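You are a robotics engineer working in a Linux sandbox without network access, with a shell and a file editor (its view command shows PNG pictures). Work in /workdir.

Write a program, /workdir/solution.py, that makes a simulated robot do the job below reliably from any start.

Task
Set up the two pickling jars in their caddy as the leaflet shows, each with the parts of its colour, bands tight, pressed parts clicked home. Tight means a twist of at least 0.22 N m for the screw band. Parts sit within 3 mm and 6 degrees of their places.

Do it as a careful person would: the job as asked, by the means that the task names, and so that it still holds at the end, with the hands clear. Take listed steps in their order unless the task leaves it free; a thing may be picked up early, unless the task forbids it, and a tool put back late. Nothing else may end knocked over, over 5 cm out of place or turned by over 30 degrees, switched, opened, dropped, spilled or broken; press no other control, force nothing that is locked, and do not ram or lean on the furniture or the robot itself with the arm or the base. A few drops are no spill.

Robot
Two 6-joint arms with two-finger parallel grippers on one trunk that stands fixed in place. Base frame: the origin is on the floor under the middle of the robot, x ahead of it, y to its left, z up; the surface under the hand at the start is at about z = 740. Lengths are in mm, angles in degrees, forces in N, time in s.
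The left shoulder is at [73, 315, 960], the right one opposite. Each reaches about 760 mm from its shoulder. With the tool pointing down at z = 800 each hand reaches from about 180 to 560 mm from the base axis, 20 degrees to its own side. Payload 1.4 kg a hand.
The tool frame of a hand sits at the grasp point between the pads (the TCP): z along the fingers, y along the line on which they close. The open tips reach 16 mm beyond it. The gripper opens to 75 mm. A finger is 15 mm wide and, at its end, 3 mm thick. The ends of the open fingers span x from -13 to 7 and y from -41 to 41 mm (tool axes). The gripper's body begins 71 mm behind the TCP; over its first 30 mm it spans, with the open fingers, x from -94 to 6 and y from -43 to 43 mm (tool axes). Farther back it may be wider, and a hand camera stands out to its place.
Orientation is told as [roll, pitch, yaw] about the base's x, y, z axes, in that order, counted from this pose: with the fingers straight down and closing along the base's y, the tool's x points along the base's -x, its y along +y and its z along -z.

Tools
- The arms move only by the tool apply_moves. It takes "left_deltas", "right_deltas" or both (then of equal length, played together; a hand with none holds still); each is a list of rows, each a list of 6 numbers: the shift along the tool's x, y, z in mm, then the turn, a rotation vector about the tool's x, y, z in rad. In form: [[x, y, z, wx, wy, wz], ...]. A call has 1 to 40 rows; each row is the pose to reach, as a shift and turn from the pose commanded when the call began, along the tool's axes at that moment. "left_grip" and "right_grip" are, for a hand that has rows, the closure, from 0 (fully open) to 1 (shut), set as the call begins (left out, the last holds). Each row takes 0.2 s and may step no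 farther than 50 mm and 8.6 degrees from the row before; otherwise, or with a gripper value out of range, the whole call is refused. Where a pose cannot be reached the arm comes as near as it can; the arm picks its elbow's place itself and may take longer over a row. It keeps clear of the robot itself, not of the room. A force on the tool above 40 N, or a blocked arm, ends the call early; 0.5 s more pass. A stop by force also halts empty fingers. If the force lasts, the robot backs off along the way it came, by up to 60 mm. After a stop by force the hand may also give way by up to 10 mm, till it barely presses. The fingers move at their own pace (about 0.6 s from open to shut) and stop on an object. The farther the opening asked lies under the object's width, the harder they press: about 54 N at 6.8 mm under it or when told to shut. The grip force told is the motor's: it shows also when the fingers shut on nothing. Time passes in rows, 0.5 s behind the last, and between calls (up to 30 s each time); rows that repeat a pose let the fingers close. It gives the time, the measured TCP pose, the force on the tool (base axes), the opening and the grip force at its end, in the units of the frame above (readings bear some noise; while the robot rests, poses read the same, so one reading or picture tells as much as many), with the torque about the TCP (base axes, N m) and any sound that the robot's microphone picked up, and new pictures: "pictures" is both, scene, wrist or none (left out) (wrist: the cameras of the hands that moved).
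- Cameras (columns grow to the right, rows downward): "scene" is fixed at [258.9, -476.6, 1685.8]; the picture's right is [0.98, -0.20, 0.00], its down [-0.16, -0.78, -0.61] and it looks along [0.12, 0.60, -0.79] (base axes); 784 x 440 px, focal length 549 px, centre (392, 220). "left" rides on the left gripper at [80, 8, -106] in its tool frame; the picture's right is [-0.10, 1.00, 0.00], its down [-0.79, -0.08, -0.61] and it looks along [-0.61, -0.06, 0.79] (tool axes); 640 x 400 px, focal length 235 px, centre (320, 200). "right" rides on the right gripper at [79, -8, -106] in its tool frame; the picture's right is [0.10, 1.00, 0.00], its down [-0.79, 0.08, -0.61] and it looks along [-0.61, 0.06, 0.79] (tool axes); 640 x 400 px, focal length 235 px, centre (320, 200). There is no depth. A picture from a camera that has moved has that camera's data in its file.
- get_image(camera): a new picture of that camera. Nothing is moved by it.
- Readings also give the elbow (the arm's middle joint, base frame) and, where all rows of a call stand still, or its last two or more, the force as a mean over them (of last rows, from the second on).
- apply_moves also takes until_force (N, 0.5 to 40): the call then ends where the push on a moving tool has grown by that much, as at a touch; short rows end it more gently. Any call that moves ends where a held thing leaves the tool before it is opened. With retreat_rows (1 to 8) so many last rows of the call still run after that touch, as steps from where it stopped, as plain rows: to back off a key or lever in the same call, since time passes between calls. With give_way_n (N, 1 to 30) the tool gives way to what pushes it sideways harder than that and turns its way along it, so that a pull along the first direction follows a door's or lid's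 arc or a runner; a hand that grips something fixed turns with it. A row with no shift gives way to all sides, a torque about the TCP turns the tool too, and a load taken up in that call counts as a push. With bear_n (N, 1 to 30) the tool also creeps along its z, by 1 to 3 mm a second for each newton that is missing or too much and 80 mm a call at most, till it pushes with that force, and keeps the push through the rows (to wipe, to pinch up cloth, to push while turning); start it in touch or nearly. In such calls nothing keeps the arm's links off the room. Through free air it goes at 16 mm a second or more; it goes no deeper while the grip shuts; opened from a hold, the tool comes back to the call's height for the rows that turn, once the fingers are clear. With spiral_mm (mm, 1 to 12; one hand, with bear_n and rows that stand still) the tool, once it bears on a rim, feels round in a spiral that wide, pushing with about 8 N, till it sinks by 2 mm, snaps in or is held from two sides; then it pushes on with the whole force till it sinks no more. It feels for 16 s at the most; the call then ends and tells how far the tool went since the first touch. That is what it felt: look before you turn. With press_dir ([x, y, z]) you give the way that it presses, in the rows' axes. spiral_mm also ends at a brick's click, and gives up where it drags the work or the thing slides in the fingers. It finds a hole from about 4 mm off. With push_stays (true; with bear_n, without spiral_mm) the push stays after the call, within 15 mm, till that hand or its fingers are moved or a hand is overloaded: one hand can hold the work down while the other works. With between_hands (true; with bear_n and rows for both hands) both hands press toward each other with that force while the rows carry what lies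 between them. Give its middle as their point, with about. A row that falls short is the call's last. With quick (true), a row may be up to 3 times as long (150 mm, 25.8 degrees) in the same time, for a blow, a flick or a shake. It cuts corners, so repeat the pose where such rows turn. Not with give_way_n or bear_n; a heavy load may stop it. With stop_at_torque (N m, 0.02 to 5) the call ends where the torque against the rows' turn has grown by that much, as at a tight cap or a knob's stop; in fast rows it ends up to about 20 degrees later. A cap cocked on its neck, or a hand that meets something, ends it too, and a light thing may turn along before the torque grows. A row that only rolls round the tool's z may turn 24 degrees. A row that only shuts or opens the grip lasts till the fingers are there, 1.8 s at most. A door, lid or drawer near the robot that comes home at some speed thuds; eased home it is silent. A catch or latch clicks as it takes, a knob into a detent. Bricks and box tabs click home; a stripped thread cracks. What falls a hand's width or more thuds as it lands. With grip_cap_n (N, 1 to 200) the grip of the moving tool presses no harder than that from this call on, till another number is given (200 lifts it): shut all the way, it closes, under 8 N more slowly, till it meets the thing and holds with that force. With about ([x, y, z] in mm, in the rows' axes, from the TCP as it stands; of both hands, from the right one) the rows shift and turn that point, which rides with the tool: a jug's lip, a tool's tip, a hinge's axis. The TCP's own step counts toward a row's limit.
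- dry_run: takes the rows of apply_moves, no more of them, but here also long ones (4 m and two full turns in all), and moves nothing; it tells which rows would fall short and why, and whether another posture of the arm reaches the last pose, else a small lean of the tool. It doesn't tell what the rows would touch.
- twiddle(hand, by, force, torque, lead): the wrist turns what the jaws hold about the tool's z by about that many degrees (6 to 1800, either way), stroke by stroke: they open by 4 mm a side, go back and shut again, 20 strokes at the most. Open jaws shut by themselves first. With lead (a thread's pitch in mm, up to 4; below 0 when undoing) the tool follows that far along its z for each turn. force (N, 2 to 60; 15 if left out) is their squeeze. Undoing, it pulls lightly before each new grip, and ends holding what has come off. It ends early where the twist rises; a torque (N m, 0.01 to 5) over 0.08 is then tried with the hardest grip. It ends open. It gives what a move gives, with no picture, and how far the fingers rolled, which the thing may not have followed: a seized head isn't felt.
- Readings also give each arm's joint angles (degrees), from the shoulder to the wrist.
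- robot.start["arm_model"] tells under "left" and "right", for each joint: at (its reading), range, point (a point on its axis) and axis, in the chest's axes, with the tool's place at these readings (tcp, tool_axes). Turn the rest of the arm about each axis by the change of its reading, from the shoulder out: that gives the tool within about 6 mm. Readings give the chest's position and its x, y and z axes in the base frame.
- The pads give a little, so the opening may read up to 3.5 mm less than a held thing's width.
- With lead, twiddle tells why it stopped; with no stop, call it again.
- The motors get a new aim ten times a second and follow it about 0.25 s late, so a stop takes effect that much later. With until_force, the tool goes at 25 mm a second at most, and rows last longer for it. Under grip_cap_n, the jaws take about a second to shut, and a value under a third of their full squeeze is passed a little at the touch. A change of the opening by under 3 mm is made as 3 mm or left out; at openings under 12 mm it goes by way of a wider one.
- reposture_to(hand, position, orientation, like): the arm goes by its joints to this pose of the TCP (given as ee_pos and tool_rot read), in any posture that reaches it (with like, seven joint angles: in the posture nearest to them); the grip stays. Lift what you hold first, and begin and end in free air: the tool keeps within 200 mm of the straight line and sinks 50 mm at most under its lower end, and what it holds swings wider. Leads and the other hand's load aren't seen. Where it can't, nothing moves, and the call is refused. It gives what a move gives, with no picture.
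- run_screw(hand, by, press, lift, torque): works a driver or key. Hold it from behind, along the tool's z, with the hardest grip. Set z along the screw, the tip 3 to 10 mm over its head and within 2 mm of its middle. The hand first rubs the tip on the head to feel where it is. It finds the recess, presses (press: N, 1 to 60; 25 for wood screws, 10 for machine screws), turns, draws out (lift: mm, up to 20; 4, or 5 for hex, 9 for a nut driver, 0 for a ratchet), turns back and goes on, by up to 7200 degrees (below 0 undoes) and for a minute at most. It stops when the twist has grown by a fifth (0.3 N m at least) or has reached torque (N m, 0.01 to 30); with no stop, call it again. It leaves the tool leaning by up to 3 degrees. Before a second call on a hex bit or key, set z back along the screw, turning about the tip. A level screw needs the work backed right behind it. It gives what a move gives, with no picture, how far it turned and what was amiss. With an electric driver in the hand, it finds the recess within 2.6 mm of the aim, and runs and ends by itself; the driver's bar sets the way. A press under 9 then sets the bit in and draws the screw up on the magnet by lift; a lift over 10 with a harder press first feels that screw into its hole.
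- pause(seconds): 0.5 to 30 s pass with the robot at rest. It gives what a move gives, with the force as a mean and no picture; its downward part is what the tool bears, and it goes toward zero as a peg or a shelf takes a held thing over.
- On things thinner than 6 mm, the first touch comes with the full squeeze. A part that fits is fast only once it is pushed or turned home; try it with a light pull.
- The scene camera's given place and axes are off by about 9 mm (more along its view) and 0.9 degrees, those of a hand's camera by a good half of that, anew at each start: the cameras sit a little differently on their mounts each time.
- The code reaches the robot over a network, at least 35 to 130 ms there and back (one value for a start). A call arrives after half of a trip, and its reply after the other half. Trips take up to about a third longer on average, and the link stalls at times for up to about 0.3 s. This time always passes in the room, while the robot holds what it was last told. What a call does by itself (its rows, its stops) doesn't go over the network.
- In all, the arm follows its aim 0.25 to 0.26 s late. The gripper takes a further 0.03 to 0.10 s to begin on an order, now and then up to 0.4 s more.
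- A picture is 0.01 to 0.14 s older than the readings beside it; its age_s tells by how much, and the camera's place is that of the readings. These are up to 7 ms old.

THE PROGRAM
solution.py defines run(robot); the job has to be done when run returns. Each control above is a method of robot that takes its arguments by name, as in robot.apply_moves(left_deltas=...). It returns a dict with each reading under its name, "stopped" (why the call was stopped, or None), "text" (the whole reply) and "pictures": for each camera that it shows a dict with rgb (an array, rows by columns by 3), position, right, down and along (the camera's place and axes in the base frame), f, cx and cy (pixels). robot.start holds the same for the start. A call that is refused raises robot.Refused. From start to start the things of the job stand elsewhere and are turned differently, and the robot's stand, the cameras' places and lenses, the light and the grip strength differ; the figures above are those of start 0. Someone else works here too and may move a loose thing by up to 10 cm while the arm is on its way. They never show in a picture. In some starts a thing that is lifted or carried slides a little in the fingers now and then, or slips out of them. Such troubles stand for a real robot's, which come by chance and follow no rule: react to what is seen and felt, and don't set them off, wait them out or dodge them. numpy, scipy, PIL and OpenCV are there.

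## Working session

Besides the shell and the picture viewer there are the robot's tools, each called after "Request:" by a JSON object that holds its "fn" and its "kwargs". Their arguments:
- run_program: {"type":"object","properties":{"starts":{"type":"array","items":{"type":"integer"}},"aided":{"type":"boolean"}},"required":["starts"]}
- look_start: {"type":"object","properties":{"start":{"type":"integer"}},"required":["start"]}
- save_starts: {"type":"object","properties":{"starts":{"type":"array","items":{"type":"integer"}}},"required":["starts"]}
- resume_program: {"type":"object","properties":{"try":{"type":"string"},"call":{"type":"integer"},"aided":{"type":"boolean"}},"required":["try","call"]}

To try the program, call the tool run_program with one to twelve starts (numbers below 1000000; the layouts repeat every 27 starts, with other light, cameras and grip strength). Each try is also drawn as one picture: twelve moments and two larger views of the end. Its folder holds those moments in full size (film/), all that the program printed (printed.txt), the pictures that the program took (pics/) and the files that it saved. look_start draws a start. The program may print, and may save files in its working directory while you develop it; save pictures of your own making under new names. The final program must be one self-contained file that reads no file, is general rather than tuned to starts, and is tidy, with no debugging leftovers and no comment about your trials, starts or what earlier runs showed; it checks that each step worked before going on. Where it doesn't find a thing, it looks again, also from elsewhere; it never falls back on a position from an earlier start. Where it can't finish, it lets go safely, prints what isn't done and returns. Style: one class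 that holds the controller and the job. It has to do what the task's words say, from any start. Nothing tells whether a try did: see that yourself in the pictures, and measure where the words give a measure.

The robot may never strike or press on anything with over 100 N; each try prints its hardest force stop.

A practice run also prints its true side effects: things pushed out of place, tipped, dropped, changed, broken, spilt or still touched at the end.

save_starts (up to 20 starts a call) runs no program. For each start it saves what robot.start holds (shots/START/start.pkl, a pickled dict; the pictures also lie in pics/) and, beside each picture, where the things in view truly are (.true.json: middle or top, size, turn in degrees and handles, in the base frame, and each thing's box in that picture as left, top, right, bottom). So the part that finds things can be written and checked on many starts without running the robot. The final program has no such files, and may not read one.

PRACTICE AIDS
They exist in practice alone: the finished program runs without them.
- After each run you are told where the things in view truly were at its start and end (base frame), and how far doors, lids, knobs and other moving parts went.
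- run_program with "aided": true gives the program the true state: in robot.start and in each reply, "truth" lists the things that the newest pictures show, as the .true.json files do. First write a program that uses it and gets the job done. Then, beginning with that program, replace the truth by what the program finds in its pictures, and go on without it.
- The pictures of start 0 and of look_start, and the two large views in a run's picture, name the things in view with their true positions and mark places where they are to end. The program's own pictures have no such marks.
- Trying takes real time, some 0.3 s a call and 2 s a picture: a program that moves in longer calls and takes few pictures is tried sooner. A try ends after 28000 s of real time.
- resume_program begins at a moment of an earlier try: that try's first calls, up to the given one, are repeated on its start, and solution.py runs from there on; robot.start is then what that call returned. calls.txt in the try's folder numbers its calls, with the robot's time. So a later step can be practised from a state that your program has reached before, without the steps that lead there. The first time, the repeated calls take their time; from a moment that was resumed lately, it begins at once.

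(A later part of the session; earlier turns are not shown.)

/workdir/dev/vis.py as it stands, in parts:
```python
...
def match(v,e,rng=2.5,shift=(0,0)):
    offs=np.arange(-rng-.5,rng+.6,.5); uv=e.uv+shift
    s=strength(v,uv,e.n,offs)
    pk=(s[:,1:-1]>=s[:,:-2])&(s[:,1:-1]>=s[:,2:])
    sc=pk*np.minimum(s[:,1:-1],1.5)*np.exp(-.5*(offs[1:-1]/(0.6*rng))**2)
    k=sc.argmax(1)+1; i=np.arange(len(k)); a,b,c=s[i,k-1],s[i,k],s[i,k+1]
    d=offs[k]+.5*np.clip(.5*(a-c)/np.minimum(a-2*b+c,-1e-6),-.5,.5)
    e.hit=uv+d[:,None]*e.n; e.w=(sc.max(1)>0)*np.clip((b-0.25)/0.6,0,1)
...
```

View /workdir/v/a.png

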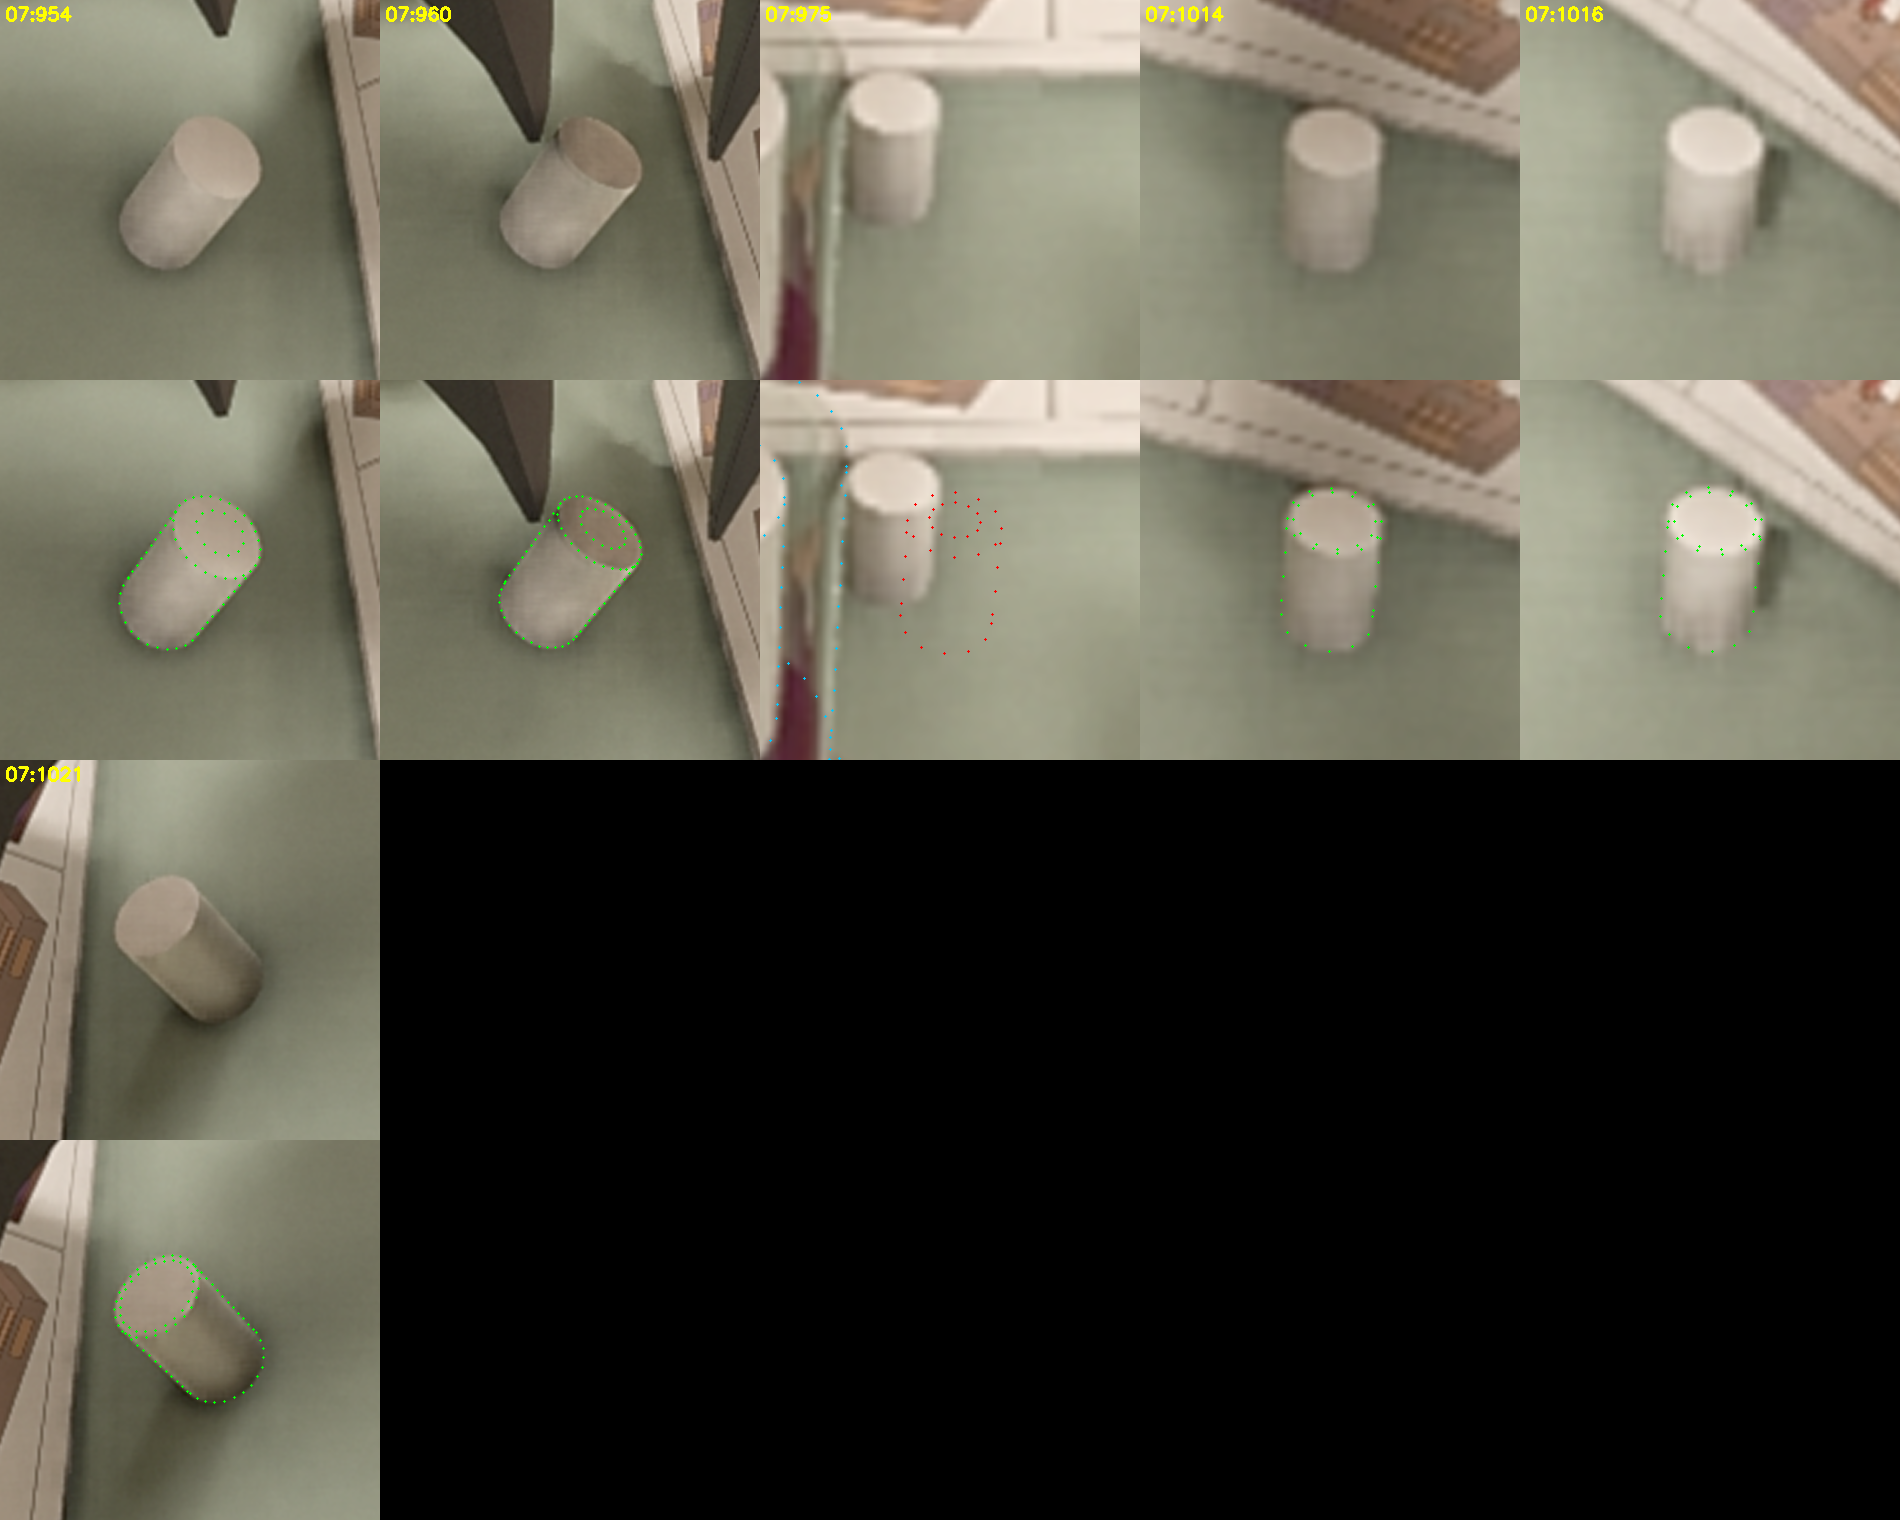

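```bash
cd /workdir/dev; python - <<'E'
import glob,re,collections,numpy as np
for f in sorted(glob.glob('/workdir/runs/041_*/log.txt')+glob.glob('/workdir/runs/043_*/log.txt')):
    G=[];N=[];bad=[]
    for l in open(f):
        m=re.match(r'\s+glide (\d+) miss \[(.*?)\]',l)
        if m: G.append((int(m[1]),np.array(m[2].split(),float)))
        m=re.match(r'\s+settle \[(\d+)-(\d+)\] 1.0 0.9 6',l)
        if m:
            n=int(m[2])-int(m[1]); N.append(n)
            if n>=6 and length_ok(G[-1][1]) if False else n>=6 and (np.hypot(*G[-1][1][:2])>1.3 or abs(G[-1][1][2])>1.5): bad.append(f"{m[2]}:{G[-1][1].round(1).tolist()}")
    print(f.split('/')[3],len(N),np.mean(N).round(1),*bad)
E
cd /workdir/runs/043_start109; awk '/== p.bell/{f=1} f{print}' log.txt | grep -v "glide\|settle" | cut -c1-200 | head -75
```

```text
041_start100 27 3.8 133:[-0.8, -1.1, -0.9] 238:[-1.7, -1.6, -1.4] 335:[-0.7, 1.5, -0.9] 471:[1.6, -0.0, 1.2]
041_start101 32 3.6 149:[1.6, -0.6, 3.2] 357:[4.0, -0.4, 1.8] 405:[1.6, -0.7, -0.0] 1020:[-1.1, -1.2, -2.2]
041_start102 34 3.9 70:[0.8, 1.4, 0.7] 107:[-1.5, 0.4, -1.6] 387:[0.8, -1.2, 1.4] 443:[1.7, 1.8, 0.9] 855:[2.1, -1.0, 2.3] 971:[-2.2, -0.6, -1.0]
041_start91 2 1.5
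041_start92 29 3.2 401:[-1.1, -1.3, -3.1] 569:[-1.3, -0.3, -2.5] 631:[-0.3, 0.3, -1.7]
041_start93 46 3.5 470:[0.2, -2.2, -0.9] 565:[-0.9, -1.9, 0.5] 814:[0.7, -1.3, -0.5] 862:[-1.0, 0.9, -0.6] 1026:[-0.1, -1.8, -1.8] 1056:[-2.3, 1.2, -3.5] 1121:[0.7, -2.9, -3.3] 1439:[0.6, -2.6, -0.4]
041_start94 31 3.2 397:[-2.6, -0.4, -2.5] 488:[-4.0, 0.5, -5.2] 648:[-0.8, 0.7, -1.7]
041_start95 28 3.1 161:[-0.6, 0.3, -2.7] 548:[1.4, -0.4, -1.4]
041_start96 35 3.3 510:[-1.5, -0.3, -1.1] 806:[1.4, 0.6, -0.7]
041_start97 30 3.1 350:[0.7, -0.0, 2.2] 451:[-0.8, -0.5, -2.8]
041_start98 30 2.3
041_start99 21 3.6 149:[-2.8, -1.6, -2.7] 316:[-1.5, -0.8, -1.0] 400:[1.7, 0.2, 0.2]
043_start103 30 2.7 326:[1.3, 0.7, -0.3] 341:[1.3, 0.3, -1.0]
043_start104 55 3.9 282:[-2.1, 0.3, -1.7] 297:[-1.8, -0.6, -2.3] 409:[-1.6, -0.9, -2.6] 594:[-1.3, -0.4, 2.9] 787:[0.3, 0.4, -2.9] 850:[1.2, 0.4, -1.7] 913:[0.8, -0.5, -4.9] 947:[0.1, -0.0, -6.1] 981:[0.4, -0.0, -5.9] 1016:[1.8, 0.4, -4.8] 1050:[0.1, -0.0, -5.0] 1084:[-0.3, 0.0, -3.3] 1147:[-0.0, 0.2, -5.6] 1181:[0.2, -0.1, -4.1] 1215:[1.0, 0.4, -4.9] 1250:[0.1, -0.4, -3.1] 1284:[-0.0, -0.2, -3.0] 1318:[0.3, -0.0, -6.0] 1422:[-0.1, -0.3, -2.7] 1515:[-0.2, -0.1, -3.1] 1636:[0.0, -1.1, -2.1]
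043_start105 32 2.9 48:[-1.6, 0.4, -4.5] 667:[-1.6, 1.4, -1.9]
043_start106 33 3.5 192:[-0.8, -0.1, -2.5] 439:[1.6, 1.2, 0.3] 552:[0.0, 0.2, -1.8] 568:[-0.9, 1.3, -3.8] 596:[-0.8, -0.7, -1.8] 695:[-1.0, -0.8, -3.5] 749:[3.4, 5.4, -0.4] 993:[-2.2, -1.1, -3.9] 1107:[-1.4, 0.3, -2.0]
043_start107 30 3.4 247:[1.4, -0.7, 0.8] 453:[3.0, -0.2, 3.7] 867:[1.3, 0.5, -1.3] 896:[-0.4, 3.4, 0.5] 966:[-0.9, 1.7, -3.3]
043_start108 27 2.4
043_start109 46 3.2 470:[1.3, 1.6, -0.8] 902:[-1.4, 1.9, -0.5] 963:[-0.7, -1.9, 1.6] 1161:[-1.8, -3.3, -3.0] 1430:[-1.5, -1.9, 0.6] 2348:[-0.2, -1.3, -0.6]
043_start110 29 3.1 315:[-0.7, -1.9, -0.0]
043_start111 33 2.8 60:[0.1, 0.0, -1.8] 730:[-0.8, -0.1, -3.1] 862:[1.3, -0.6, 0.2]
043_start112 28 3.2 305:[0.6, -1.4, 0.4] 358:[1.2, -0.6, 0.9] 634:[-0.7, -0.1, -1.8]
043_start118 5 1.8
043_start126 26 3.3 141:[-1.4, -1.6, -2.8] 184:[-1.3, -0.7, -2.3] 319:[0.1, -0.6, -2.0] 683:[-2.0, -1.0, -2.5]
== p.bell at call 680 t 1175.2 real 50635
 plan p.bell left cost 3.2 [479. 292. 781.] yaw 0 lean -25 -> seat [493.  12. 928.] yaw -34 lean -25 (0.1s)
   look 684: p.bell(71,0.99,0.76)
   look 687: p.bell(85,0.98,0.70) p.cap(112,0.92,0.78)
  close_on [687-690]  F [0.2 0.2 0.6] Mz -0.01 w 20.8
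   look 692: p.bell(91,0.88,0.72) p.cap(103,0.94,0.71)
 plan p.bell left cost 2.4 held -> seat [492.  12. 926.] yaw -34 lean -25 (0.0s)
   [693] heard: thud | stopped in row 12 (left hand): the held thing left the tool; the commanded pose is now the measured one
MISHAP [693] p.bell: stopped in row 12 (left hand): the held thing left the tool; the commanded pose is now the measured one ['g', 'insert', 'travel', 'follow', 'send']
  recover [693-699]  F [ 0.2 -0.   0. ] Mz 0.02 w 32.0
== p.bell at call 699 t 1205.9 real 50658
  inspect [476. 133. 740.]
   look 701: FOUND p.bell [380. 239. 751.]
  inspect [394. 234. 751.]
   look 703: p.bell(52,0.98,0.89)
  inspect [394. 235. 751.]
   look 706:
IDENTIFIED [706] p.bell [394. 235. 751.] tilt 90.0 yaw -20.0
 plan p.bell left cost 11.8 [410. 229. 760.] yaw -20 lean 10 -> RELAY [381.  39. 778.] yaw -32 lean -49 (6.2s)
   look 709: p.bell(89,0.97,0.81)
   look 711: p.bell(105,0.99,0.77)
  close_on [711-714]  F [-1.4  0.3  0.8] Mz -0.04 w 20.8
   look 716: p.bell(111,0.94,0.76)
 plan p.bell left cost 10.9 held -> RELAY [382.  39. 778.] yaw -32 lean -48 (0.9s)
   look 718: p.bell(111,0.37,0.88)
  bear [720-722] 1  F [-0.4  0.  -0.2] Mz 0.02 w 20.8
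  set_down [716-725]  F [-0.6 -0.4 -1. ] Mz 0.02 w 37.6
== p.bell at call 725 t 1267.5 real 50713
  inspect [380.  41. 740.]
   look 727: FOUND p.bell [400.  29. 751.]
  inspect [387.  35. 751.]
   look 729: p.bell(48,0.98,0.84) .tamper!(12,0.91,0.33)
  inspect [387.  36. 751.]
   look 732:
IDENTIFIED [732] p.bell [387.  35. 751.] tilt 90.0 yaw -33.0
 plan p.bell left cost 20.6 [397.  29. 758.] yaw -33 lean -35 -> RELAY [391.  33. 758.] yaw -32 lean -35 (7.1s)
   look 735: p.bell(107,1.00,0.70)
   look 737: p.bell(127,0.94,0.64)
  close_on [737-740]  F [-0.6  0.2  2.4] Mz 0.03 w 20.8
   look 742: p.bell(128,0.75,0.61)
 plan p.bell left cost 20.3 held -> RELAY [391.  34. 758.] yaw -33 lean -35 (0.6s)
   look 744: p.bell(128,0.75,0.57)
  bear [746-748] 1  F [-0.2  1.   1.5] Mz 0.01 w 20.8
  set_down [742-751]  F [-0.7 -0.6 -0.6] Mz -0.01 w 37.6
== p.bell at call 751 t 1327.6 real 50765
  inspect [379.  42. 740.]
   look 753: FOUND p.bell [367.  50. 751.]
  inspect [380.  43. 751.]
   look 755: p.bell(55,0.96,0.88)
  inspect [380.  42. 751.]
   look 758:
IDENTIFIED [758] p.bell [380.  42. 751.] tilt 90.0 yaw -31.0
 plan p.bell left cost 20.4 [391.  35. 758.] yaw -31 lean -30 -> RELAY [391.  33. 758.] yaw -32 lean -30 (7.0s)
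   look 761: p.bell(103,1.00,0.71)
   look 763: p.bell(119,0.99,0.65)
  close_on [763-766]  F [-0.4  0.5  2.6] Mz 0.0 w 20.8
   look 768: p.bell(125,0.81,0.55)
 plan p.bell left cost 20.2 held -> RELAY [391.  33. 758.] yaw -33 lean -30 (0.6s)
   look 770: p.bell(125,0.78,0.56)
  bear [772-774] 1  F [ 0.5 -1.2  0.7] Mz 0.02 w 20.8
  set_down [768-777]  F [ 0.9 -0.3 -0.9] Mz 0.01 w 37.6
== p.bell at call 777 t 1385.0 real 50816
  inspect [379.  42. 740.]
   look 779: FOUND p.bell [391.  34. 751.]
  inspect [378.  41. 751.]
   look 781: p.bell(48,0.99,0.91)
  inspect [378.  41. 751.]
   look 784:
IDENTIFIED [784] p.bell [378.  40. 751.] tilt 90.0 yaw -30.0
 plan p.bell left cost 20.4 [389.  34. 758.] yaw -30 lean -30 -> RELAY [391.  33. 758.] yaw -32 lean -30 (7.6s)
   look 787: p.bell(103,1.00,0.71)
   look 789: p.bell(119,0.98,0.64)
  close_on [789-792]  F [-0.7  0.9  1.3] Mz 0.01 w 20.8
   look 794: p.bell(125,0.81,0.53)
 plan p.bell left cost 20.2 held -> RELAY [391.  33. 758.] yaw -33 lean -30 (0.7s)
```

```bash
cd /workdir/runs/043_start109; awk '/== p.bell/{f=1} f{print}' log.txt | grep  "plan\|MISHAP\|IDENT" | cut -c1-140 | sed -n '14,75p' | awk 'NR<32 || NR%3==0'; grep -n "look.*off" log.txt | awk -F'look' '{print $2}' | awk '$1+0>1000' | head -24 | cut -c1-170; cd ../043_start126;  awk '/== o.bell/{f=1} f{print}' log.txt | grep -v "glide\|settle\|inspect\|look [0-9]*:$" | cut -c1-200 | head -30; grep -n "o.bell\|caddy" log.txt | head -20 | cut -c1-700
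```

```text
 plan p.bell left cost 20.4 [389.  34. 758.] yaw -30 lean -30 -> RELAY [391.  33. 758.] yaw -32 lean -30 (7.6s)
 plan p.bell left cost 20.2 held -> RELAY [391.  33. 758.] yaw -33 lean -30 (0.7s)
IDENTIFIED [810] p.bell [378.  41. 751.] tilt 90.0 yaw -29.0
 plan p.bell left cost 20.4 [390.  34. 759.] yaw -29 lean -25 -> RELAY [392.  53. 759.] yaw -32 lean -25 (7.2s)
 plan p.bell left cost 20.1 held -> RELAY [391.  53. 758.] yaw -32 lean -25 (0.7s)
IDENTIFIED [836] p.bell [378.  62. 751.] tilt 90.0 yaw -31.0
 plan p.bell left cost 20.1 [390.  55. 759.] yaw -31 lean -20 -> RELAY [394. 220. 759.] yaw -2 lean -20 (7.3s)
 plan p.bell left cost 20.0 held -> RELAY [393. 220. 759.] yaw -2 lean -19 (0.7s)
IDENTIFIED [864] p.bell [379. 221. 751.] tilt 90.0 yaw -1.0
 plan p.bell left cost 11.5 [397. 221. 760.] yaw -1 lean 10 -> RELAY [381.  59. 778.] yaw -32 lean -49 (6.1s)
 plan p.bell left cost 10.9 held -> RELAY [382.  59. 780.] yaw -32 lean -49 (0.9s)
IDENTIFIED [891] p.bell [386.  53. 751.] tilt 90.0 yaw -35.0
 plan p.bell left cost 20.4 [396.  45. 758.] yaw -35 lean -30 -> RELAY [391.  53. 758.] yaw -32 lean -30 (7.2s)
 plan p.bell left cost 20.2 held -> RELAY [393.  52. 758.] yaw -31 lean -31 (0.6s)
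IDENTIFIED [922] p.bell [379.  62. 751.] tilt 90.0 yaw -32.0
 plan p.bell left cost 20.2 [390.  54. 759.] yaw -32 lean -25 -> RELAY [392.  53. 759.] yaw -32 lean -25 (6.9s)
 plan p.bell left cost 20.1 held -> RELAY [392.  53. 759.] yaw -32 lean -25 (0.6s)
IDENTIFIED [950] p.bell [379.  62. 751.] tilt 90.0 yaw 149.0
 plan p.bell right cost 9.3 [358.  75. 759.] yaw -211 lean 40 -> RELAY [376. 214. 779.] yaw 58 lean -50 (6.8s)
 plan p.bell right cost 5.9 held -> RELAY [375. 212. 779.] yaw 58 lean -51 (1.3s)
 plan p.bell left cost 3.6 [375. 222. 781.] yaw -2 lean -30 -> seat [492.  11. 927.] yaw -34 lean -30 (0.1s)
 plan p.bell left cost 2.9 held -> seat [492.   8. 926.] yaw -19 lean -30 (0.0s)
MISHAP [1061] p.bell: it doesn't go in ['g', 'insert']
 plan p.bell left cost 3.6 held -> seat [492.  14. 926.] yaw -49 lean -31 (0.0s)
MISHAP [1132] p.bell: it doesn't go in ['g', 'insert']
 plan p.bell left cost 8.9 held -> RELAY [374. 162. 778.] yaw -17 lean -39 (2.3s)
 plan p.bell right cost 2.7 [377. 158. 781.] yaw 58 lean -25 -> seat [497.   1. 927.] yaw 40 lean -25 (0.1s)
 plan p.bell right cost 2.2 held -> seat [488.   3. 923.] yaw 41 lean -23 (0.0s)
MISHAP [1283] p.bell: it doesn't go in ['g', 'insert']
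 plan p.bell right cost 15.5 held -> seat [488.   0. 915.] yaw 41 lean -57 (1.9s)
MISHAP [1363] p.bell: it doesn't go in ['g', 'insert']
 plan o.bell right cost 0.4 [ 457. -350.  781.] yaw -0 lean -20 -> seat [ 487. -128.  928.] yaw 26 lean -20 (0.1s)
 plan p.bell right cost 2.3 [368. 145. 781.] yaw 60 lean -25 -> seat [493.   5. 928.] yaw 41 lean -25 (0.1s)
 plan p.bell right cost 2.0 held -> seat [488.   4. 927.] yaw 27 lean -27 (0.0s)
 plan p.bell left cost 3.0 [375. 163. 781.] yaw -17 lean -25 -> seat [492.  11. 928.] yaw -34 lean -25 (0.1s)
 plan p.bell left cost 3.9 held -> seat [492.  11. 926.] yaw -18 lean -26 (0.0s)
 plan p.bell left cost 4.0 [500. 241. 781.] yaw -2 lean -30 -> seat [493.  13. 927.] yaw -47 lean -30 (0.1s)
 plan p.bell left cost 5.3 held -> seat [488.  11. 928.] yaw -16 lean -35 (0.0s)
 plan p.bell right cost 4.2 [356. -23. 781.] yaw 43 lean -30 -> seat [495.   3. 927.] yaw 58 lean -30 (0.1s)
 plan p.bell right cost 4.6 held -> seat [493.   7. 927.] yaw -2 lean -32 (0.0s)
 plan p.bell right cost 5.7 [ 439. -423.  781.] yaw -17 lean -30 -> seat [492.   5. 927.] yaw 28 lean -30 (0.1s)
 1002: p.airlock(170,0.78,0.76) p.bell(91,0.73,0.65) off [-0.6 -0.5 36.5] tilt 0.2
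 1011: p.airlock(173,0.78,0.74) p.bell(91,0.72,0.61) off [ 0.1 -1.6 37.1] tilt 0.1
 1016: p.airlock(172,0.78,0.78) p.bell(91,0.71,0.59) off [-0.3 -0.1 38. ] tilt 0.1
 1026: p.airlock(175,0.78,0.77) p.bell(91,0.72,0.60) off [ 0.  -2.5 36.6] tilt 0.1
 1028: p.airlock(172,0.79,0.75) p.bell(91,0.71,0.59) off [-0.7 -0.6 37.8] tilt 0.4
 1038: p.airlock(163,0.71,0.80) p.bell(91,0.72,0.62) off [ 0.7  0.7 33.3] tilt 0.4
 1042: p.airlock(173,0.79,0.75) p.bell(91,0.71,0.63) off [ 1.2 -0.7 37.5] tilt 0.1
 1052: p.airlock(170,0.76,0.73) p.bell(91,0.71,0.60) off [-1.3  0.2 36.8] tilt 0.2
 1057: p.airlock(164,0.75,0.81) p.bell(91,0.72,0.61) off [-0.9  1.5 35.8] tilt 0.3
 1067: p.airlock(170,0.73,0.72) p.bell(91,0.60,0.49) off [-2.1 -0.4 52.3] tilt 0.2
 1073: p.airlock(171,0.69,0.76) p.bell(91,0.61,0.57) off [ 0.9  0.4 36.3] tilt 0.1
 1077: p.airlock(174,0.72,0.74) p.bell(91,0.61,0.57) off [ 0.4  0.2 37.9] tilt 0.0
 1087: p.airlock(172,0.70,0.75) p.bell(91,0.61,0.62) off [-0.5  0.1 36.7] tilt 0.2
 1097: p.airlock(172,0.72,0.74) p.bell(91,0.60,0.62) off [-0.6 -0.7 36.7] tilt 0.3
 1106: p.airlock(172,0.71,0.72) p.bell(91,0.60,0.47) off [ 0.6 -0.3 37.4] tilt 0.1
 1116: p.airlock(163,0.71,0.70) p.bell(87,0.58,0.48) off [-0.9  6.  39.7] tilt 6.9
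 1121: p.airlock(176,0.70,0.72) p.bell(87,0.61,0.53) off [-1.2  2.7 36.8] tilt 1.1
 1126: p.airlock(173,0.71,0.72) p.bell(87,0.58,0.47) off [-0.2  0.6 38.7] tilt 0.1
 1167: p.airlock(155,0.66,0.72) p.bell(82,0.83,0.64) off [-1.2 -0.  54.1] tilt 0.3
 1174: p.airlock(154,0.62,0.76) p.bell(82,0.87,0.78) off [-2.7  0.6 36.1] tilt 1.2
 1179: p.airlock(146,0.61,0.73) p.bell(82,0.82,0.69) off [-3.7  0.4 35.4] tilt 0.7
 1184: p.airlock(153,0.63,0.73) p.bell(82,0.84,0.68) off [-2.4  0.6 35.8] tilt 0.5
 1189: p.airlock(139,0.61,0.74) p.bell(82,0.82,0.67) off [-2.4 -0.2 30.3] tilt 0.9
 1198: p.airlock(164,0.69,0.75) p.bell(82,0.78,0.67) off [ 0.2 -0.2 36.9] tilt 0.0
== o.bell at call 768 t 1335.2 real 50927
   look 785: p.lid!(22,1.00,0.33)
MISHAP [806] o.bell: it can't be found ['seek']
== o.bell at call 806 t 1462.3 real 51025
   look 819: FOUND o.bell [ 863. -358.  751.]
   look 821: o.bell!(40,1.00,0.20)
   look 823: o.bell!(42,1.00,0.24)
IDENTIFIED [823] o.bell [ 879. -353.  751.] tilt 90.0 yaw -85.0
 plan o.bell left cost inf [ 883. -365.  760.] yaw -85 lean -40 -> seat [ 462. -139.  914.] yaw -51 lean -130 (0.1s)
MISHAP [823] o.bell: it is out of reach ['g', 'drag']
== end at call 824 t 1520.3 real 51067
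cpu 163.938429997
16:   look 50: .caddy!(270,0.99,0.29)
18:   look 52: .caddy!(232,1.00,0.22)
20:   look 54: .caddy!(141,0.11,0.05) LOST .caddy [ 469. -143.  740.]
22:   look 56: FOUND .caddy [472. -74. 740.]
37:survey missing ['o.bell'] table [ 521.74 -253.23  828.3   976.53] p.jar[628. -37.] o.jar[ 399. -481.] p.weight[ 606. -147.] o.weight[311. 181.] p.lid[338.   4.] o.lid[328. -78.] p.band[474. 105.] o.band[ 407. -346.] p.grommet[562.  23.] o.grommet[ 471. -349.] p.airlock[423. 229.] o.airlock[ 341. -340.] p.bell[677. 158.] o.bell[0. 0.] p.cap[309.  93.] o.cap[ 576. -332.] .caddy[472. -74.] .tamper[ 348. -224.] .holder[ 348. -224.] .block[550. 155.] .block[ 555. -449.] [array([-4.,  0., -4.,  4.]), array([ 0., -4., -4.,  4.])]
700:== o.bell at call 768 t 1335.2 real 50927
737:MISHAP [806] o.bell: it can't be found ['seek']
738:== o.bell at call 806 t 1462.3 real 51025
750:   look 819: FOUND o.bell [ 863. -358.  751.]
752:   look 821: o.bell!(40,1.00,0.20)
754:   look 823: o.bell!(42,1.00,0.24)
755:IDENTIFIED [823] o.bell [ 879. -353.  751.] tilt 90.0 yaw -85.0
756: plan o.bell left cost inf [ 883. -365.  760.] yaw -85 lean -40 -> seat [ 462. -139.  914.] yaw -51 lean -130 (0.1s)
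757:MISHAP [823] o.bell: it is out of reach ['g', 'drag']
```

```bash
cd /workdir/runs/043_start109; grep -B3 "IDENTIFIED .950" log.txt | cut -c1-100; awk '/IDENTIFIED .950/{f=1} f{print}' log.txt | grep look | head -9 | cut -c1-100;  cd /workdir/dev; RAW=1 W=240 python zoom.py p.bell 30 043_start109:703 706 709 711 716 718 729 732 735 737 947 950 953 955 961 963 972 975 977 985 1002 1067
```

```text
   look 947: p.bell(53,1.00,0.90)
  inspect [380.  62. 751.]
   look 950:
IDENTIFIED [950] p.bell [379.  62. 751.] tilt 90.0 yaw 149.0
   look 955: p.bell(61,1.00,0.71)
   look 957: p.bell(74,0.98,0.69)
   look 967: p.bell(70,0.79,0.83)
   look 969: p.bell(75,0.68,0.74)
   look 979: p.bell(78,0.73,0.73)
   look 984: p.bell(77,1.00,0.77)
   look 987: p.bell(85,0.94,0.69)
   look 992: p.bell(91,0.77,0.72)
   look 994: p.airlock(172,0.76,0.74) p.bell(91,0.73,0.63) off [ 0.7 -3.5 52. ] tilt 0.3Traceback (most recent call last):
  File "/workdir/dev/zoom.py", line 7, in <module>
    c,arm,v=replay(run,n)
            ~~~~~~^^^^^^^
  File "/workdir/dev/lab.py", line 102, in replay
    b,side,pic=pickle.load(open(glob.glob(f'/workdir/runs/{run}/look_{n}.pkl')[0],'rb')); c=Lab.thaw(zlib.decompress(b)); pic['rgb']=cv2.imdecode(pic['rgb'],1)
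                                ~~~~~~~~~~~~~~~~~~~~~~~~~~~~~~~~~~~~~~~~~~~~~~^^^
IndexError: list index out of range
```

```bash
cd /workdir; ls; wc -l src/*; cat build.sh; cat dev/wrapper.py
```

```text
build.sh
dev
pics
runs
shots
solution.py
src
src_v1
src_v2
src_v3
src_v4
start0
v
   180 src/a_head.py
   158 src/b_shapes.py
   246 src/c_vision.py
    78 src/d_hand.py
   555 src/e_model.py
   235 src/f_move.py
   170 src/g_plan.py
   306 src/h_work.py
   209 src/i_job.py
  2137 total
#!/bin/sh
cat /workdir/src/[a-z]_*.py > /workdir/dev/job.py
import sys; sys.path.insert(0,'/workdir/dev')
from lab import *
Lab.verbose=2
def run(robot): Lab(Counter(robot)).work()
```

```bash
cd /workdir; cat src/a_head.py src/b_shapes.py
```

```text
"""Sets up the two pickling jars in their caddy, step by step as the leaflet shows.

One Kalman filter holds the pose of every thing together with the errors of both arms and their
cameras; each hand picture updates it by fitting the outlines of the things' shapes to the edges.
Grasps, places to hand things over and paths are searched anew from that model before each move.
The arms are soft, so a push is commanded as the joint offsets that yield the wanted force.
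Lengths are in mm, angles in rad unless they are given to np.radians, forces in N.
"""
from contextlib import contextmanager, suppress
from functools import cache
from itertools import accumulate, islice, product
from types import SimpleNamespace

import cv2
import numpy as np
from scipy.spatial.transform import Rotation

cv2.setNumThreads(1)

TABLE = 740.0
# The robot's plate and the shoulders on it, as boxes of lower and upper corner.
TRUNK = np.array([[[-200, -420, 790], [135, 420, 875]], [[-200, -380, 0], [100, 380, 1000]]])
UP = np.array([0.0, 0.0, 1.0])
DOWN = np.diag([-1.0, 1.0, -1.0])


class Record(SimpleNamespace):
    """Named values; a record equals only itself."""

    __eq__, __ne__, __hash__ = object.__eq__, object.__ne__, object.__hash__


# ---------------------------------------------------------------- poses

def frame(p=(0, 0, 0), R=np.eye(3)):
    p, R = np.asarray(p, float), np.asarray(R, float)
    T = np.zeros(np.broadcast_shapes(p.shape[:-1], R.shape[:-2]) + (4, 4))
    T[..., :3, :3], T[..., :3, 3], T[..., 3, 3] = R, p, 1
    return T


def spin(axis, angle):
    c, s = np.cos(angle), np.sin(angle)
    i, j = (axis + 1) % 3, (axis + 2) % 3
    R = np.zeros(np.shape(angle) + (3, 3))
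    R[..., axis, axis], R[..., i, i], R[..., j, j], R[..., i, j], R[..., j, i] = 1, c, c, -s, s
    return R


def inverse(T):
    R = np.swapaxes(T[..., :3, :3], -1, -2)
    return frame(-(R @ T[..., :3, 3:])[..., 0], R)


def apply(T, points):
    return points @ np.swapaxes(T[..., :3, :3], -1, -2) + T[..., None, :3, 3]


def step_to_pose(step):
    return frame(step[..., :3], Rotation.from_rotvec(step[..., 3:]).as_matrix())


def pose_to_step(T):
    return np.concatenate([T[..., :3, 3], Rotation.from_matrix(T[..., :3, :3]).as_rotvec()], -1)


def adjoint(T):
    R = T[:3, :3]
    return np.block([[R, np.cross(T[:3, 3], R.T).T], [np.zeros((3, 3)), R]])


def heading(v):
    return np.arctan2(v[..., 1], v[..., 0])


def wrapped(angle):
    return (angle + np.pi) % (2 * np.pi) - np.pi


def length(v):
    return np.linalg.norm(v, axis=-1)


def ramp(x, low, high):
    return np.clip((x - low) / (high - low), 0, 1)


def doubt(shift, turn):
    """Covariance of a pose from its spreads in mm and degrees."""
    return np.diag(np.r_[np.broadcast_to(shift, 3), np.radians(np.broadcast_to(turn, 3))] ** 2)


# ---------------------------------------------------------------- arms

JOINTS = [0, 1, 3, 4, 5, 6]
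AXES = [2, 1, 1, 1, 0, 2]
REST = np.radians([0, 0, 90, 90, 90, 0])
STRETCHED = np.radians(-57)
STIFFNESS = np.array([80.0, 80.0, 80.0, 10.0, 10.0, 10.0])
FRICTION = np.radians([0.19, 0.5, 0.35, 0.3, 0.36, 0.34])
# Spread of the joints' reading errors: offset, drift, play under load, flex per N m, backlash.
JOINT_DOUBT = np.radians([[1.5, 1.5, 1.5, 4.0, 2.0, 2.0],
                          [0.07, 0.04, 0.05, 0.12, 0.12, 0.1],
                          [0.0, 0.0, 0.0, 0.4, 0.25, 0.0],
                          [0.03, 0.05, 0.15, 0.6, 0.4, 0.0],
                          [0.15, 0.03, 0.03, 0.05, 0.08, 0.1]])


def arm_geometry(model, chest):
    """Joint centres, signs and limits, with the angles counted from the posture REST."""
    points = np.array(model["point"])[JOINTS] + chest
    axes = np.array(model["axis"])[JOINTS]
    tcp = np.array(model["tcp"]) + chest
    back = REST - np.radians(model["at"])[JOINTS]
    for i in range(6):
        R = Rotation.from_rotvec(axes[i] * back[i]).as_matrix()
        points[i + 1:] = (points[i + 1:] - points[i]) @ R.T + points[i]
        axes[i + 1:] = axes[i + 1:] @ R.T
        tcp = R @ (tcp - points[i]) + points[i]
    points = points.round()
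    points[4] = points[5] = points[5, 0], points[5, 1], points[4, 2]
    sign = np.sign(axes[range(6), AXES])
    limits = np.sort(sign[:, None] * (np.radians(model["range"])[JOINTS] - REST[:, None]), axis=1)
    limits[2:4, 0] = np.radians([-71, -165])
    return Record(points=points, tcp=tcp, sign=sign, limits=limits)


def links(geometry, q):
    """Poses of the six joints and of the tool."""
    T, poses = np.eye(4), []
    for i, offset in enumerate(np.diff(geometry.points, axis=0, prepend=0)):
        T = T @ frame(offset, spin(AXES[i], q[..., i]))
        poses.append(T)
    return np.stack(poses + [T @ frame(geometry.tcp - geometry.points[5], DOWN)], axis=-3)


def tool_at(geometry, q):
    return links(geometry, q)[..., 6, :, :]


def joints_for(geometry, T):
    """Inverse kinematics; a pose out of reach yields the arm stretched toward it."""
    R = T[..., :3, :3] @ DOWN
    wrist = T[..., :3, 3] - R @ (geometry.tcp - geometry.points[5]) - geometry.points[0]
    swing = heading(wrist)
    M = spin(2, -swing) @ R
    slope = np.arctan2(M[..., 0, 2], M[..., 2, 2])
    stub, upper, fore, drop = np.diff(geometry.points[:5], axis=0) @ [1, 0, 1j]
    reach = length(wrist[..., :2]) + 1j * wrist[..., 2] - stub - drop * np.exp(-1j * slope)
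    cosine = (abs(reach) ** 2 - abs(upper) ** 2 - abs(fore) ** 2) / (2 * abs(upper * fore))
    elbow = np.maximum(np.arccos(np.clip(cosine, -1, 1)) + np.angle(fore / upper), geometry.limits[2, 0])
    shoulder = np.angle((upper + fore * np.exp(-1j * elbow)) / reach)
    return np.stack([swing, shoulder, elbow, wrapped(slope - shoulder - elbow),
                     -np.arcsin(np.clip(M[..., 1, 2], -1, 1)), np.arctan2(M[..., 1, 0], M[..., 1, 1])], -1)


def joint_axes(poses):
    return np.stack([poses[..., i, :3, axis] for i, axis in enumerate(AXES)], axis=-2)


def torques(poses, point, force):
    """Joint torques (N m) of a force that acts at a point of the last link."""
    lever = (point[..., None, :] - poses[..., :6, :3, 3]) / 1000
    return (np.cross(lever, np.asarray(force)[..., None, :]) * joint_axes(poses)).sum(-1)


def gravity_torques(poses):
    P = poses[..., :3, 3]
    hand = (poses[..., 6, :, :] @ [-44, 0, -100, 1])[..., :3]
    centres = [(P[..., i, :] + P[..., i + 1, :]) / 2 for i in (1, 2, 3)] + [P[..., 5, :], hand]
    return sum(torques(poses, centre, -9.81 * mass * UP) * (np.arange(6) <= i + 1)
               for i, (centre, mass) in enumerate(zip(centres, (1.4, 1.0, 0.45, 0.4, 0.7))))


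def error_terms(geometry, q, load, slack):
    """What each row of JOINT_DOUBT is multiplied by, at a posture and a load on the tool."""
    poses = links(geometry, q)
    torque = gravity_torques(poses) + torques(poses, poses[..., 6, :3, 3], load)
    return np.stack(np.broadcast_arrays(1.0, 1.0, np.tanh(torque / 0.1), torque, slack), axis=-2)


# ---------------------------------------------------------------- shapes

def solid(profile, core=(0, 0), at=(0, 0), hole=False):
    """A rectangle of half sizes core, grown by the radius that the profile gives for each height."""
    r, z = np.array(profile, float).T
    return Record(r=r, z=z, rising=z + 1e-4 * np.arange(len(z)), core=np.array(core, float),
                  at=np.array(at, float), hole=hole)


def ring(s, i, count=24):
    angle = (np.arange(count) + 0.5) * 2 * np.pi / count
    way = np.c_[np.cos(angle), np.sin(angle)]
    return np.c_[s.at + s.core * np.sign(way) + s.r[i] * way, np.full(count, s.z[i])]


def patches(solids):
    """Convex pieces that add to a silhouette, or cut from it, as pairs of corners and value."""
    return [(np.vstack([ring(s, i), ring(s, min(i + 1, len(s.r) - 1))]), int(not s.hole))
            for s in solids for i in range(max(len(s.r) - 1, 1))]


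def finger_patches(opening):
    points = np.vstack([FINGER, [[7, 64, -68], [-90, 38, -62]]]) + [0, opening / 2 - 37.5, 0]
    return [(piece * [1, side, 1], 1) for piece in (points[1:6], points[[0, 1, 5, 6, 7]]) for side in (-1, 1)]


def shape(solids, lines=(), tinted=None, glass=(), clear_above=-1, **rest):
    """Opaque solids, lines drawn on them, the part that shows the thing's colour, and glass round them."""
    hull = glass or [s for s in solids if not s.hole]
    height = max(s.z[-1] for s in hull)
    radius = max(length(s.core) + s.r.max() for s in hull)
    return Record(solids=solids, lines=[np.array(line, float) for line in lines], glass=glass, hull=hull, clear_above=clear_above,
                  tinted=patches(tinted or [s for s in solids if not s.hole]), height=height, radius=radius,
                  middle=UP * height / 2, bound=np.hypot(radius, height / 2), **rest)


def rectangle(centre, u, v):
    return [np.add(centre, np.multiply(u, a) + np.multiply(v, b))
            for a, b in ((-1, -1), (1, -1), (1, 1), (-1, 1), (-1, -1))]


POCKETS = {"purple": -68.0, "orange": 68.0}
TAG_Y = -43.7
LABEL = np.array([0, -29.6, 47.6])
LEAFLET = np.array([[0, 212, 0], [0, -212, 0], [145, -212, 267], [145, 212, 267]])
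FINGER = np.array([[6, 62.6, -52], [6, 45.4, -11.6], [5.6, 40.7, 16.1], [5.6, 38, 16.1],
                   [-7.4, 37.6, 14.6], [-47, 39.5, -31]])

SHAPES = {
    "caddy": shape(
        [solid([(0, 0), (0, 34)], (125, 55)), solid([(10.4, 10), (10.4, 34)], hole=True)]
        + [solid([(2, 10), (2, 32), (4, 34)], (28, 28), (x, 0), hole=True) for x in POCKETS.values()],
        [rectangle((x, TAG_Y, 34), (28.4, 0, 0), (0, 6.9, 0)) for x in POCKETS.values()], turns=2),
    "jar": shape(
        [solid([(7.3, 4.2), (7.3, 72.8)], (19.5, 19.5))], [rectangle(LABEL, (20.5, 0, 0), (0, 0, 11.7))],
        glass=[solid([(8, 0), (8, 78.2)], (21, 21)), solid([(25, 78.2), (25, 102)])], clear_above=65, turns=4),
    "weight": shape([solid([(18.8, 0), (20, 2), (20, 8.7), (6.8, 8.7), (6.8, 25.6), (4.8, 27.5)])], turns=0),
    "lid": shape([solid([(19.5, 0), (21, 4.8), (25, 4.8), (25, 7.3), (11.9, 7.3), (11.9, 18)]),
                  solid([(7, 0), (7, 16), (8.2, 18)], hole=True)], turns=0),
    "band": shape([solid([(29, 0), (29, 12.7), (28, 15)]),
                   solid([(25.5, 0), (25.5, 13), (20.3, 13), (20.3, 15)], hole=True)],
                  tinted=[solid([(29, 13), (28, 15)]), solid([(20.3, 14)], hole=True)], turns=0),
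    "grommet": shape([solid([(5.4, 0), (7, 2), (7, 8), (11, 8), (11, 17)]),
                      solid([(3.7, 0), (3.7, 16), (4.7, 17)], hole=True)], turns=0),
    "airlock": shape([solid([(2.4, 0), (3.4, 1), (3.4, 13), (7.3, 13), (16.5, 18.3), (16.5, 21.9),
                             (4.1, 21.9), (4.1, 50.3), (2.5, 52)])],
                     glass=[solid([(3.4, 0), (3.4, 18.3)]), solid([(16.5, 18.3), (16.5, 60)])], turns=0),
    "bell": shape([solid([(11, 0), (11, 28.8), (6, 30)]), solid([(9.5, 0), (9.5, 28)], hole=True)], turns=0),
    "cap": shape([solid([(19.5, 0), (19.5, 12.4), (10, 14)]), solid([(17, 0), (17, 11)], hole=True)], turns=0),
    "tamper": shape([solid([(10, 0), (10, 32), (6.9, 46), (6.9, 70), (11, 81), (11, 98), (7, 104)])], turns=0),
    "holder": shape([solid([(24, 0), (24, 11), (19.7, 30)]), solid([(11, 11), (11, 30)], hole=True)], turns=0),
    "block": shape([solid([(0, 0), (0, 21.5)], (24, 24)), solid([(3.9, 5), (3.9, 21.5)], hole=True)], turns=4),
    "fingers": Record(solids=[], glass=[], clear_above=-99, lines=[FINGER, FINGER * [1, -1, 1]], tinted=finger_patches(75),
                      middle=np.zeros(3), bound=60),
}
HOLDER_FLOOR = 11.0
SHAPES["stand"] = shape(SHAPES["holder"].hull + [solid(np.c_[s.r, s.z + HOLDER_FLOOR]) for s in SHAPES["tamper"].hull],
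                        turns=0)


def corners(form):
    return np.vstack([ring(s, i, 8) for s in form.hull for i in range(len(s.r))])


def radial(s, P):
    d = np.abs(P[..., :2] - s.at) - s.core
    x, y = d[..., 0], d[..., 1]
    return np.hypot(np.maximum(x, 0), np.maximum(y, 0)) + np.minimum(np.maximum(x, y), 0)


def inside(solids, P, skin=0.15):
    result, z = np.zeros(P.shape[:-1], bool), P[..., 2]
    for s in solids:
        beyond = radial(s, P) - np.interp(z, s.rising, s.r)
        if s.hole:
            result &= (beyond > skin) | (z < s.z[0] - skin) | (z > s.z[-1] + skin)
        else:
            result |= (beyond < -skin) & (z > s.z[0] + skin) & (z < s.z[-1] - skin)
    return result


def distance(form, P):
    """About how far points in a shape's frame lie from its hull; below zero inside."""
    result = np.inf
    for s in form.hull:
        out = radial(s, P)
        for r, low, high in zip(np.maximum(s.r[:-1], s.r[1:]), s.z[:-1], s.z[1:]):
            if high > low:
                x, y = out - r, np.maximum(low - P[..., 2], P[..., 2] - high)
                result = np.minimum(result, np.hypot(np.maximum(x, 0), np.maximum(y, 0)) + np.minimum(np.maximum(x, y), 0))
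    return result


def outline(solids, lines, eye, spacing):
    """Points and tangents along lines, along the creases of solids and along their limbs as seen from eye."""
    points, tangents = [], []
    segments = [pair for line in lines for pair in zip(line[:-1], line[1:])]
    for s in solids:
        for i, (r, z) in enumerate(zip(s.r, s.z)):
            if s.core.any():
                for k, side in product((0, 1), (-1, 1)):
                    along, across = np.eye(3)[k], np.eye(3)[1 - k]
                    middle = np.r_[s.at, z] + side * (s.core[1 - k] + r) * across
                    segments.append((middle - s.core[k] * along, middle + s.core[k] * along))
            if r > 2:
                points.append(ring(s, i, 4 * int(np.clip(1.6 * r / spacing, 1 if s.core.any() else 3, 18))))
                outward = points[-1][:, :2] - s.at
                tangents.append(np.cross(UP, np.c_[outward - s.core * np.sign(outward), np.zeros(len(outward))]))
            if s.hole or i == 0 or z - s.z[i - 1] < 2.5:
                continue
            for corner in set(product(*zip(s.core, -s.core))):
                away, below = eye[:2] - corner, np.r_[corner, s.z[i - 1]]
                cosine = (r + (r - s.r[i - 1]) / (z - s.z[i - 1]) * (eye[2] - z)) / (length(away) + 1e-6)
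                angles = heading(away) + np.arccos(cosine) * np.array([-1, 1]) if abs(cosine) < 1 else np.zeros(0)
                ways = [way for way in spin(2, angles)[:, :, 0] if (way[:2] * corner >= 0).all()] if r else [0 * UP]
                segments += [(below + s.r[i - 1] * way, np.r_[corner, z] + r * way) for way in ways]
    for start, end in segments:
        count = int(np.clip(length(end - start) / spacing, 1, 40))
        points.append(start + (np.arange(count)[:, None] + 0.5) / count * (end - start))
        tangents.append(np.tile(end - start, (count, 1)))
    tangents = np.vstack(tangents)
    return np.vstack(points), tangents / length(tangents)[:, None]


RAY = np.r_[0.6:30:1.1, 30:60:3, 60:260:10]


def hidden(form, points, eye):
    """Which points the shape hides from eye, both given in its own frame."""
    way = (eye - points) / length(eye - points)[:, None]
    nearest = ((form.middle - points) * way).sum(1)
    passing = (length(points + nearest[:, None] * way - form.middle) < form.bound) & (nearest > -form.bound)
    steps = np.maximum(nearest[passing] - form.bound, 0)[:, None] + RAY[RAY < 2 * form.bound]
    result = np.zeros(len(points), bool)
    result[passing] = inside(form.solids, points[passing, None] + steps[..., None] * way[passing, None]).any(1)
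    return result
```

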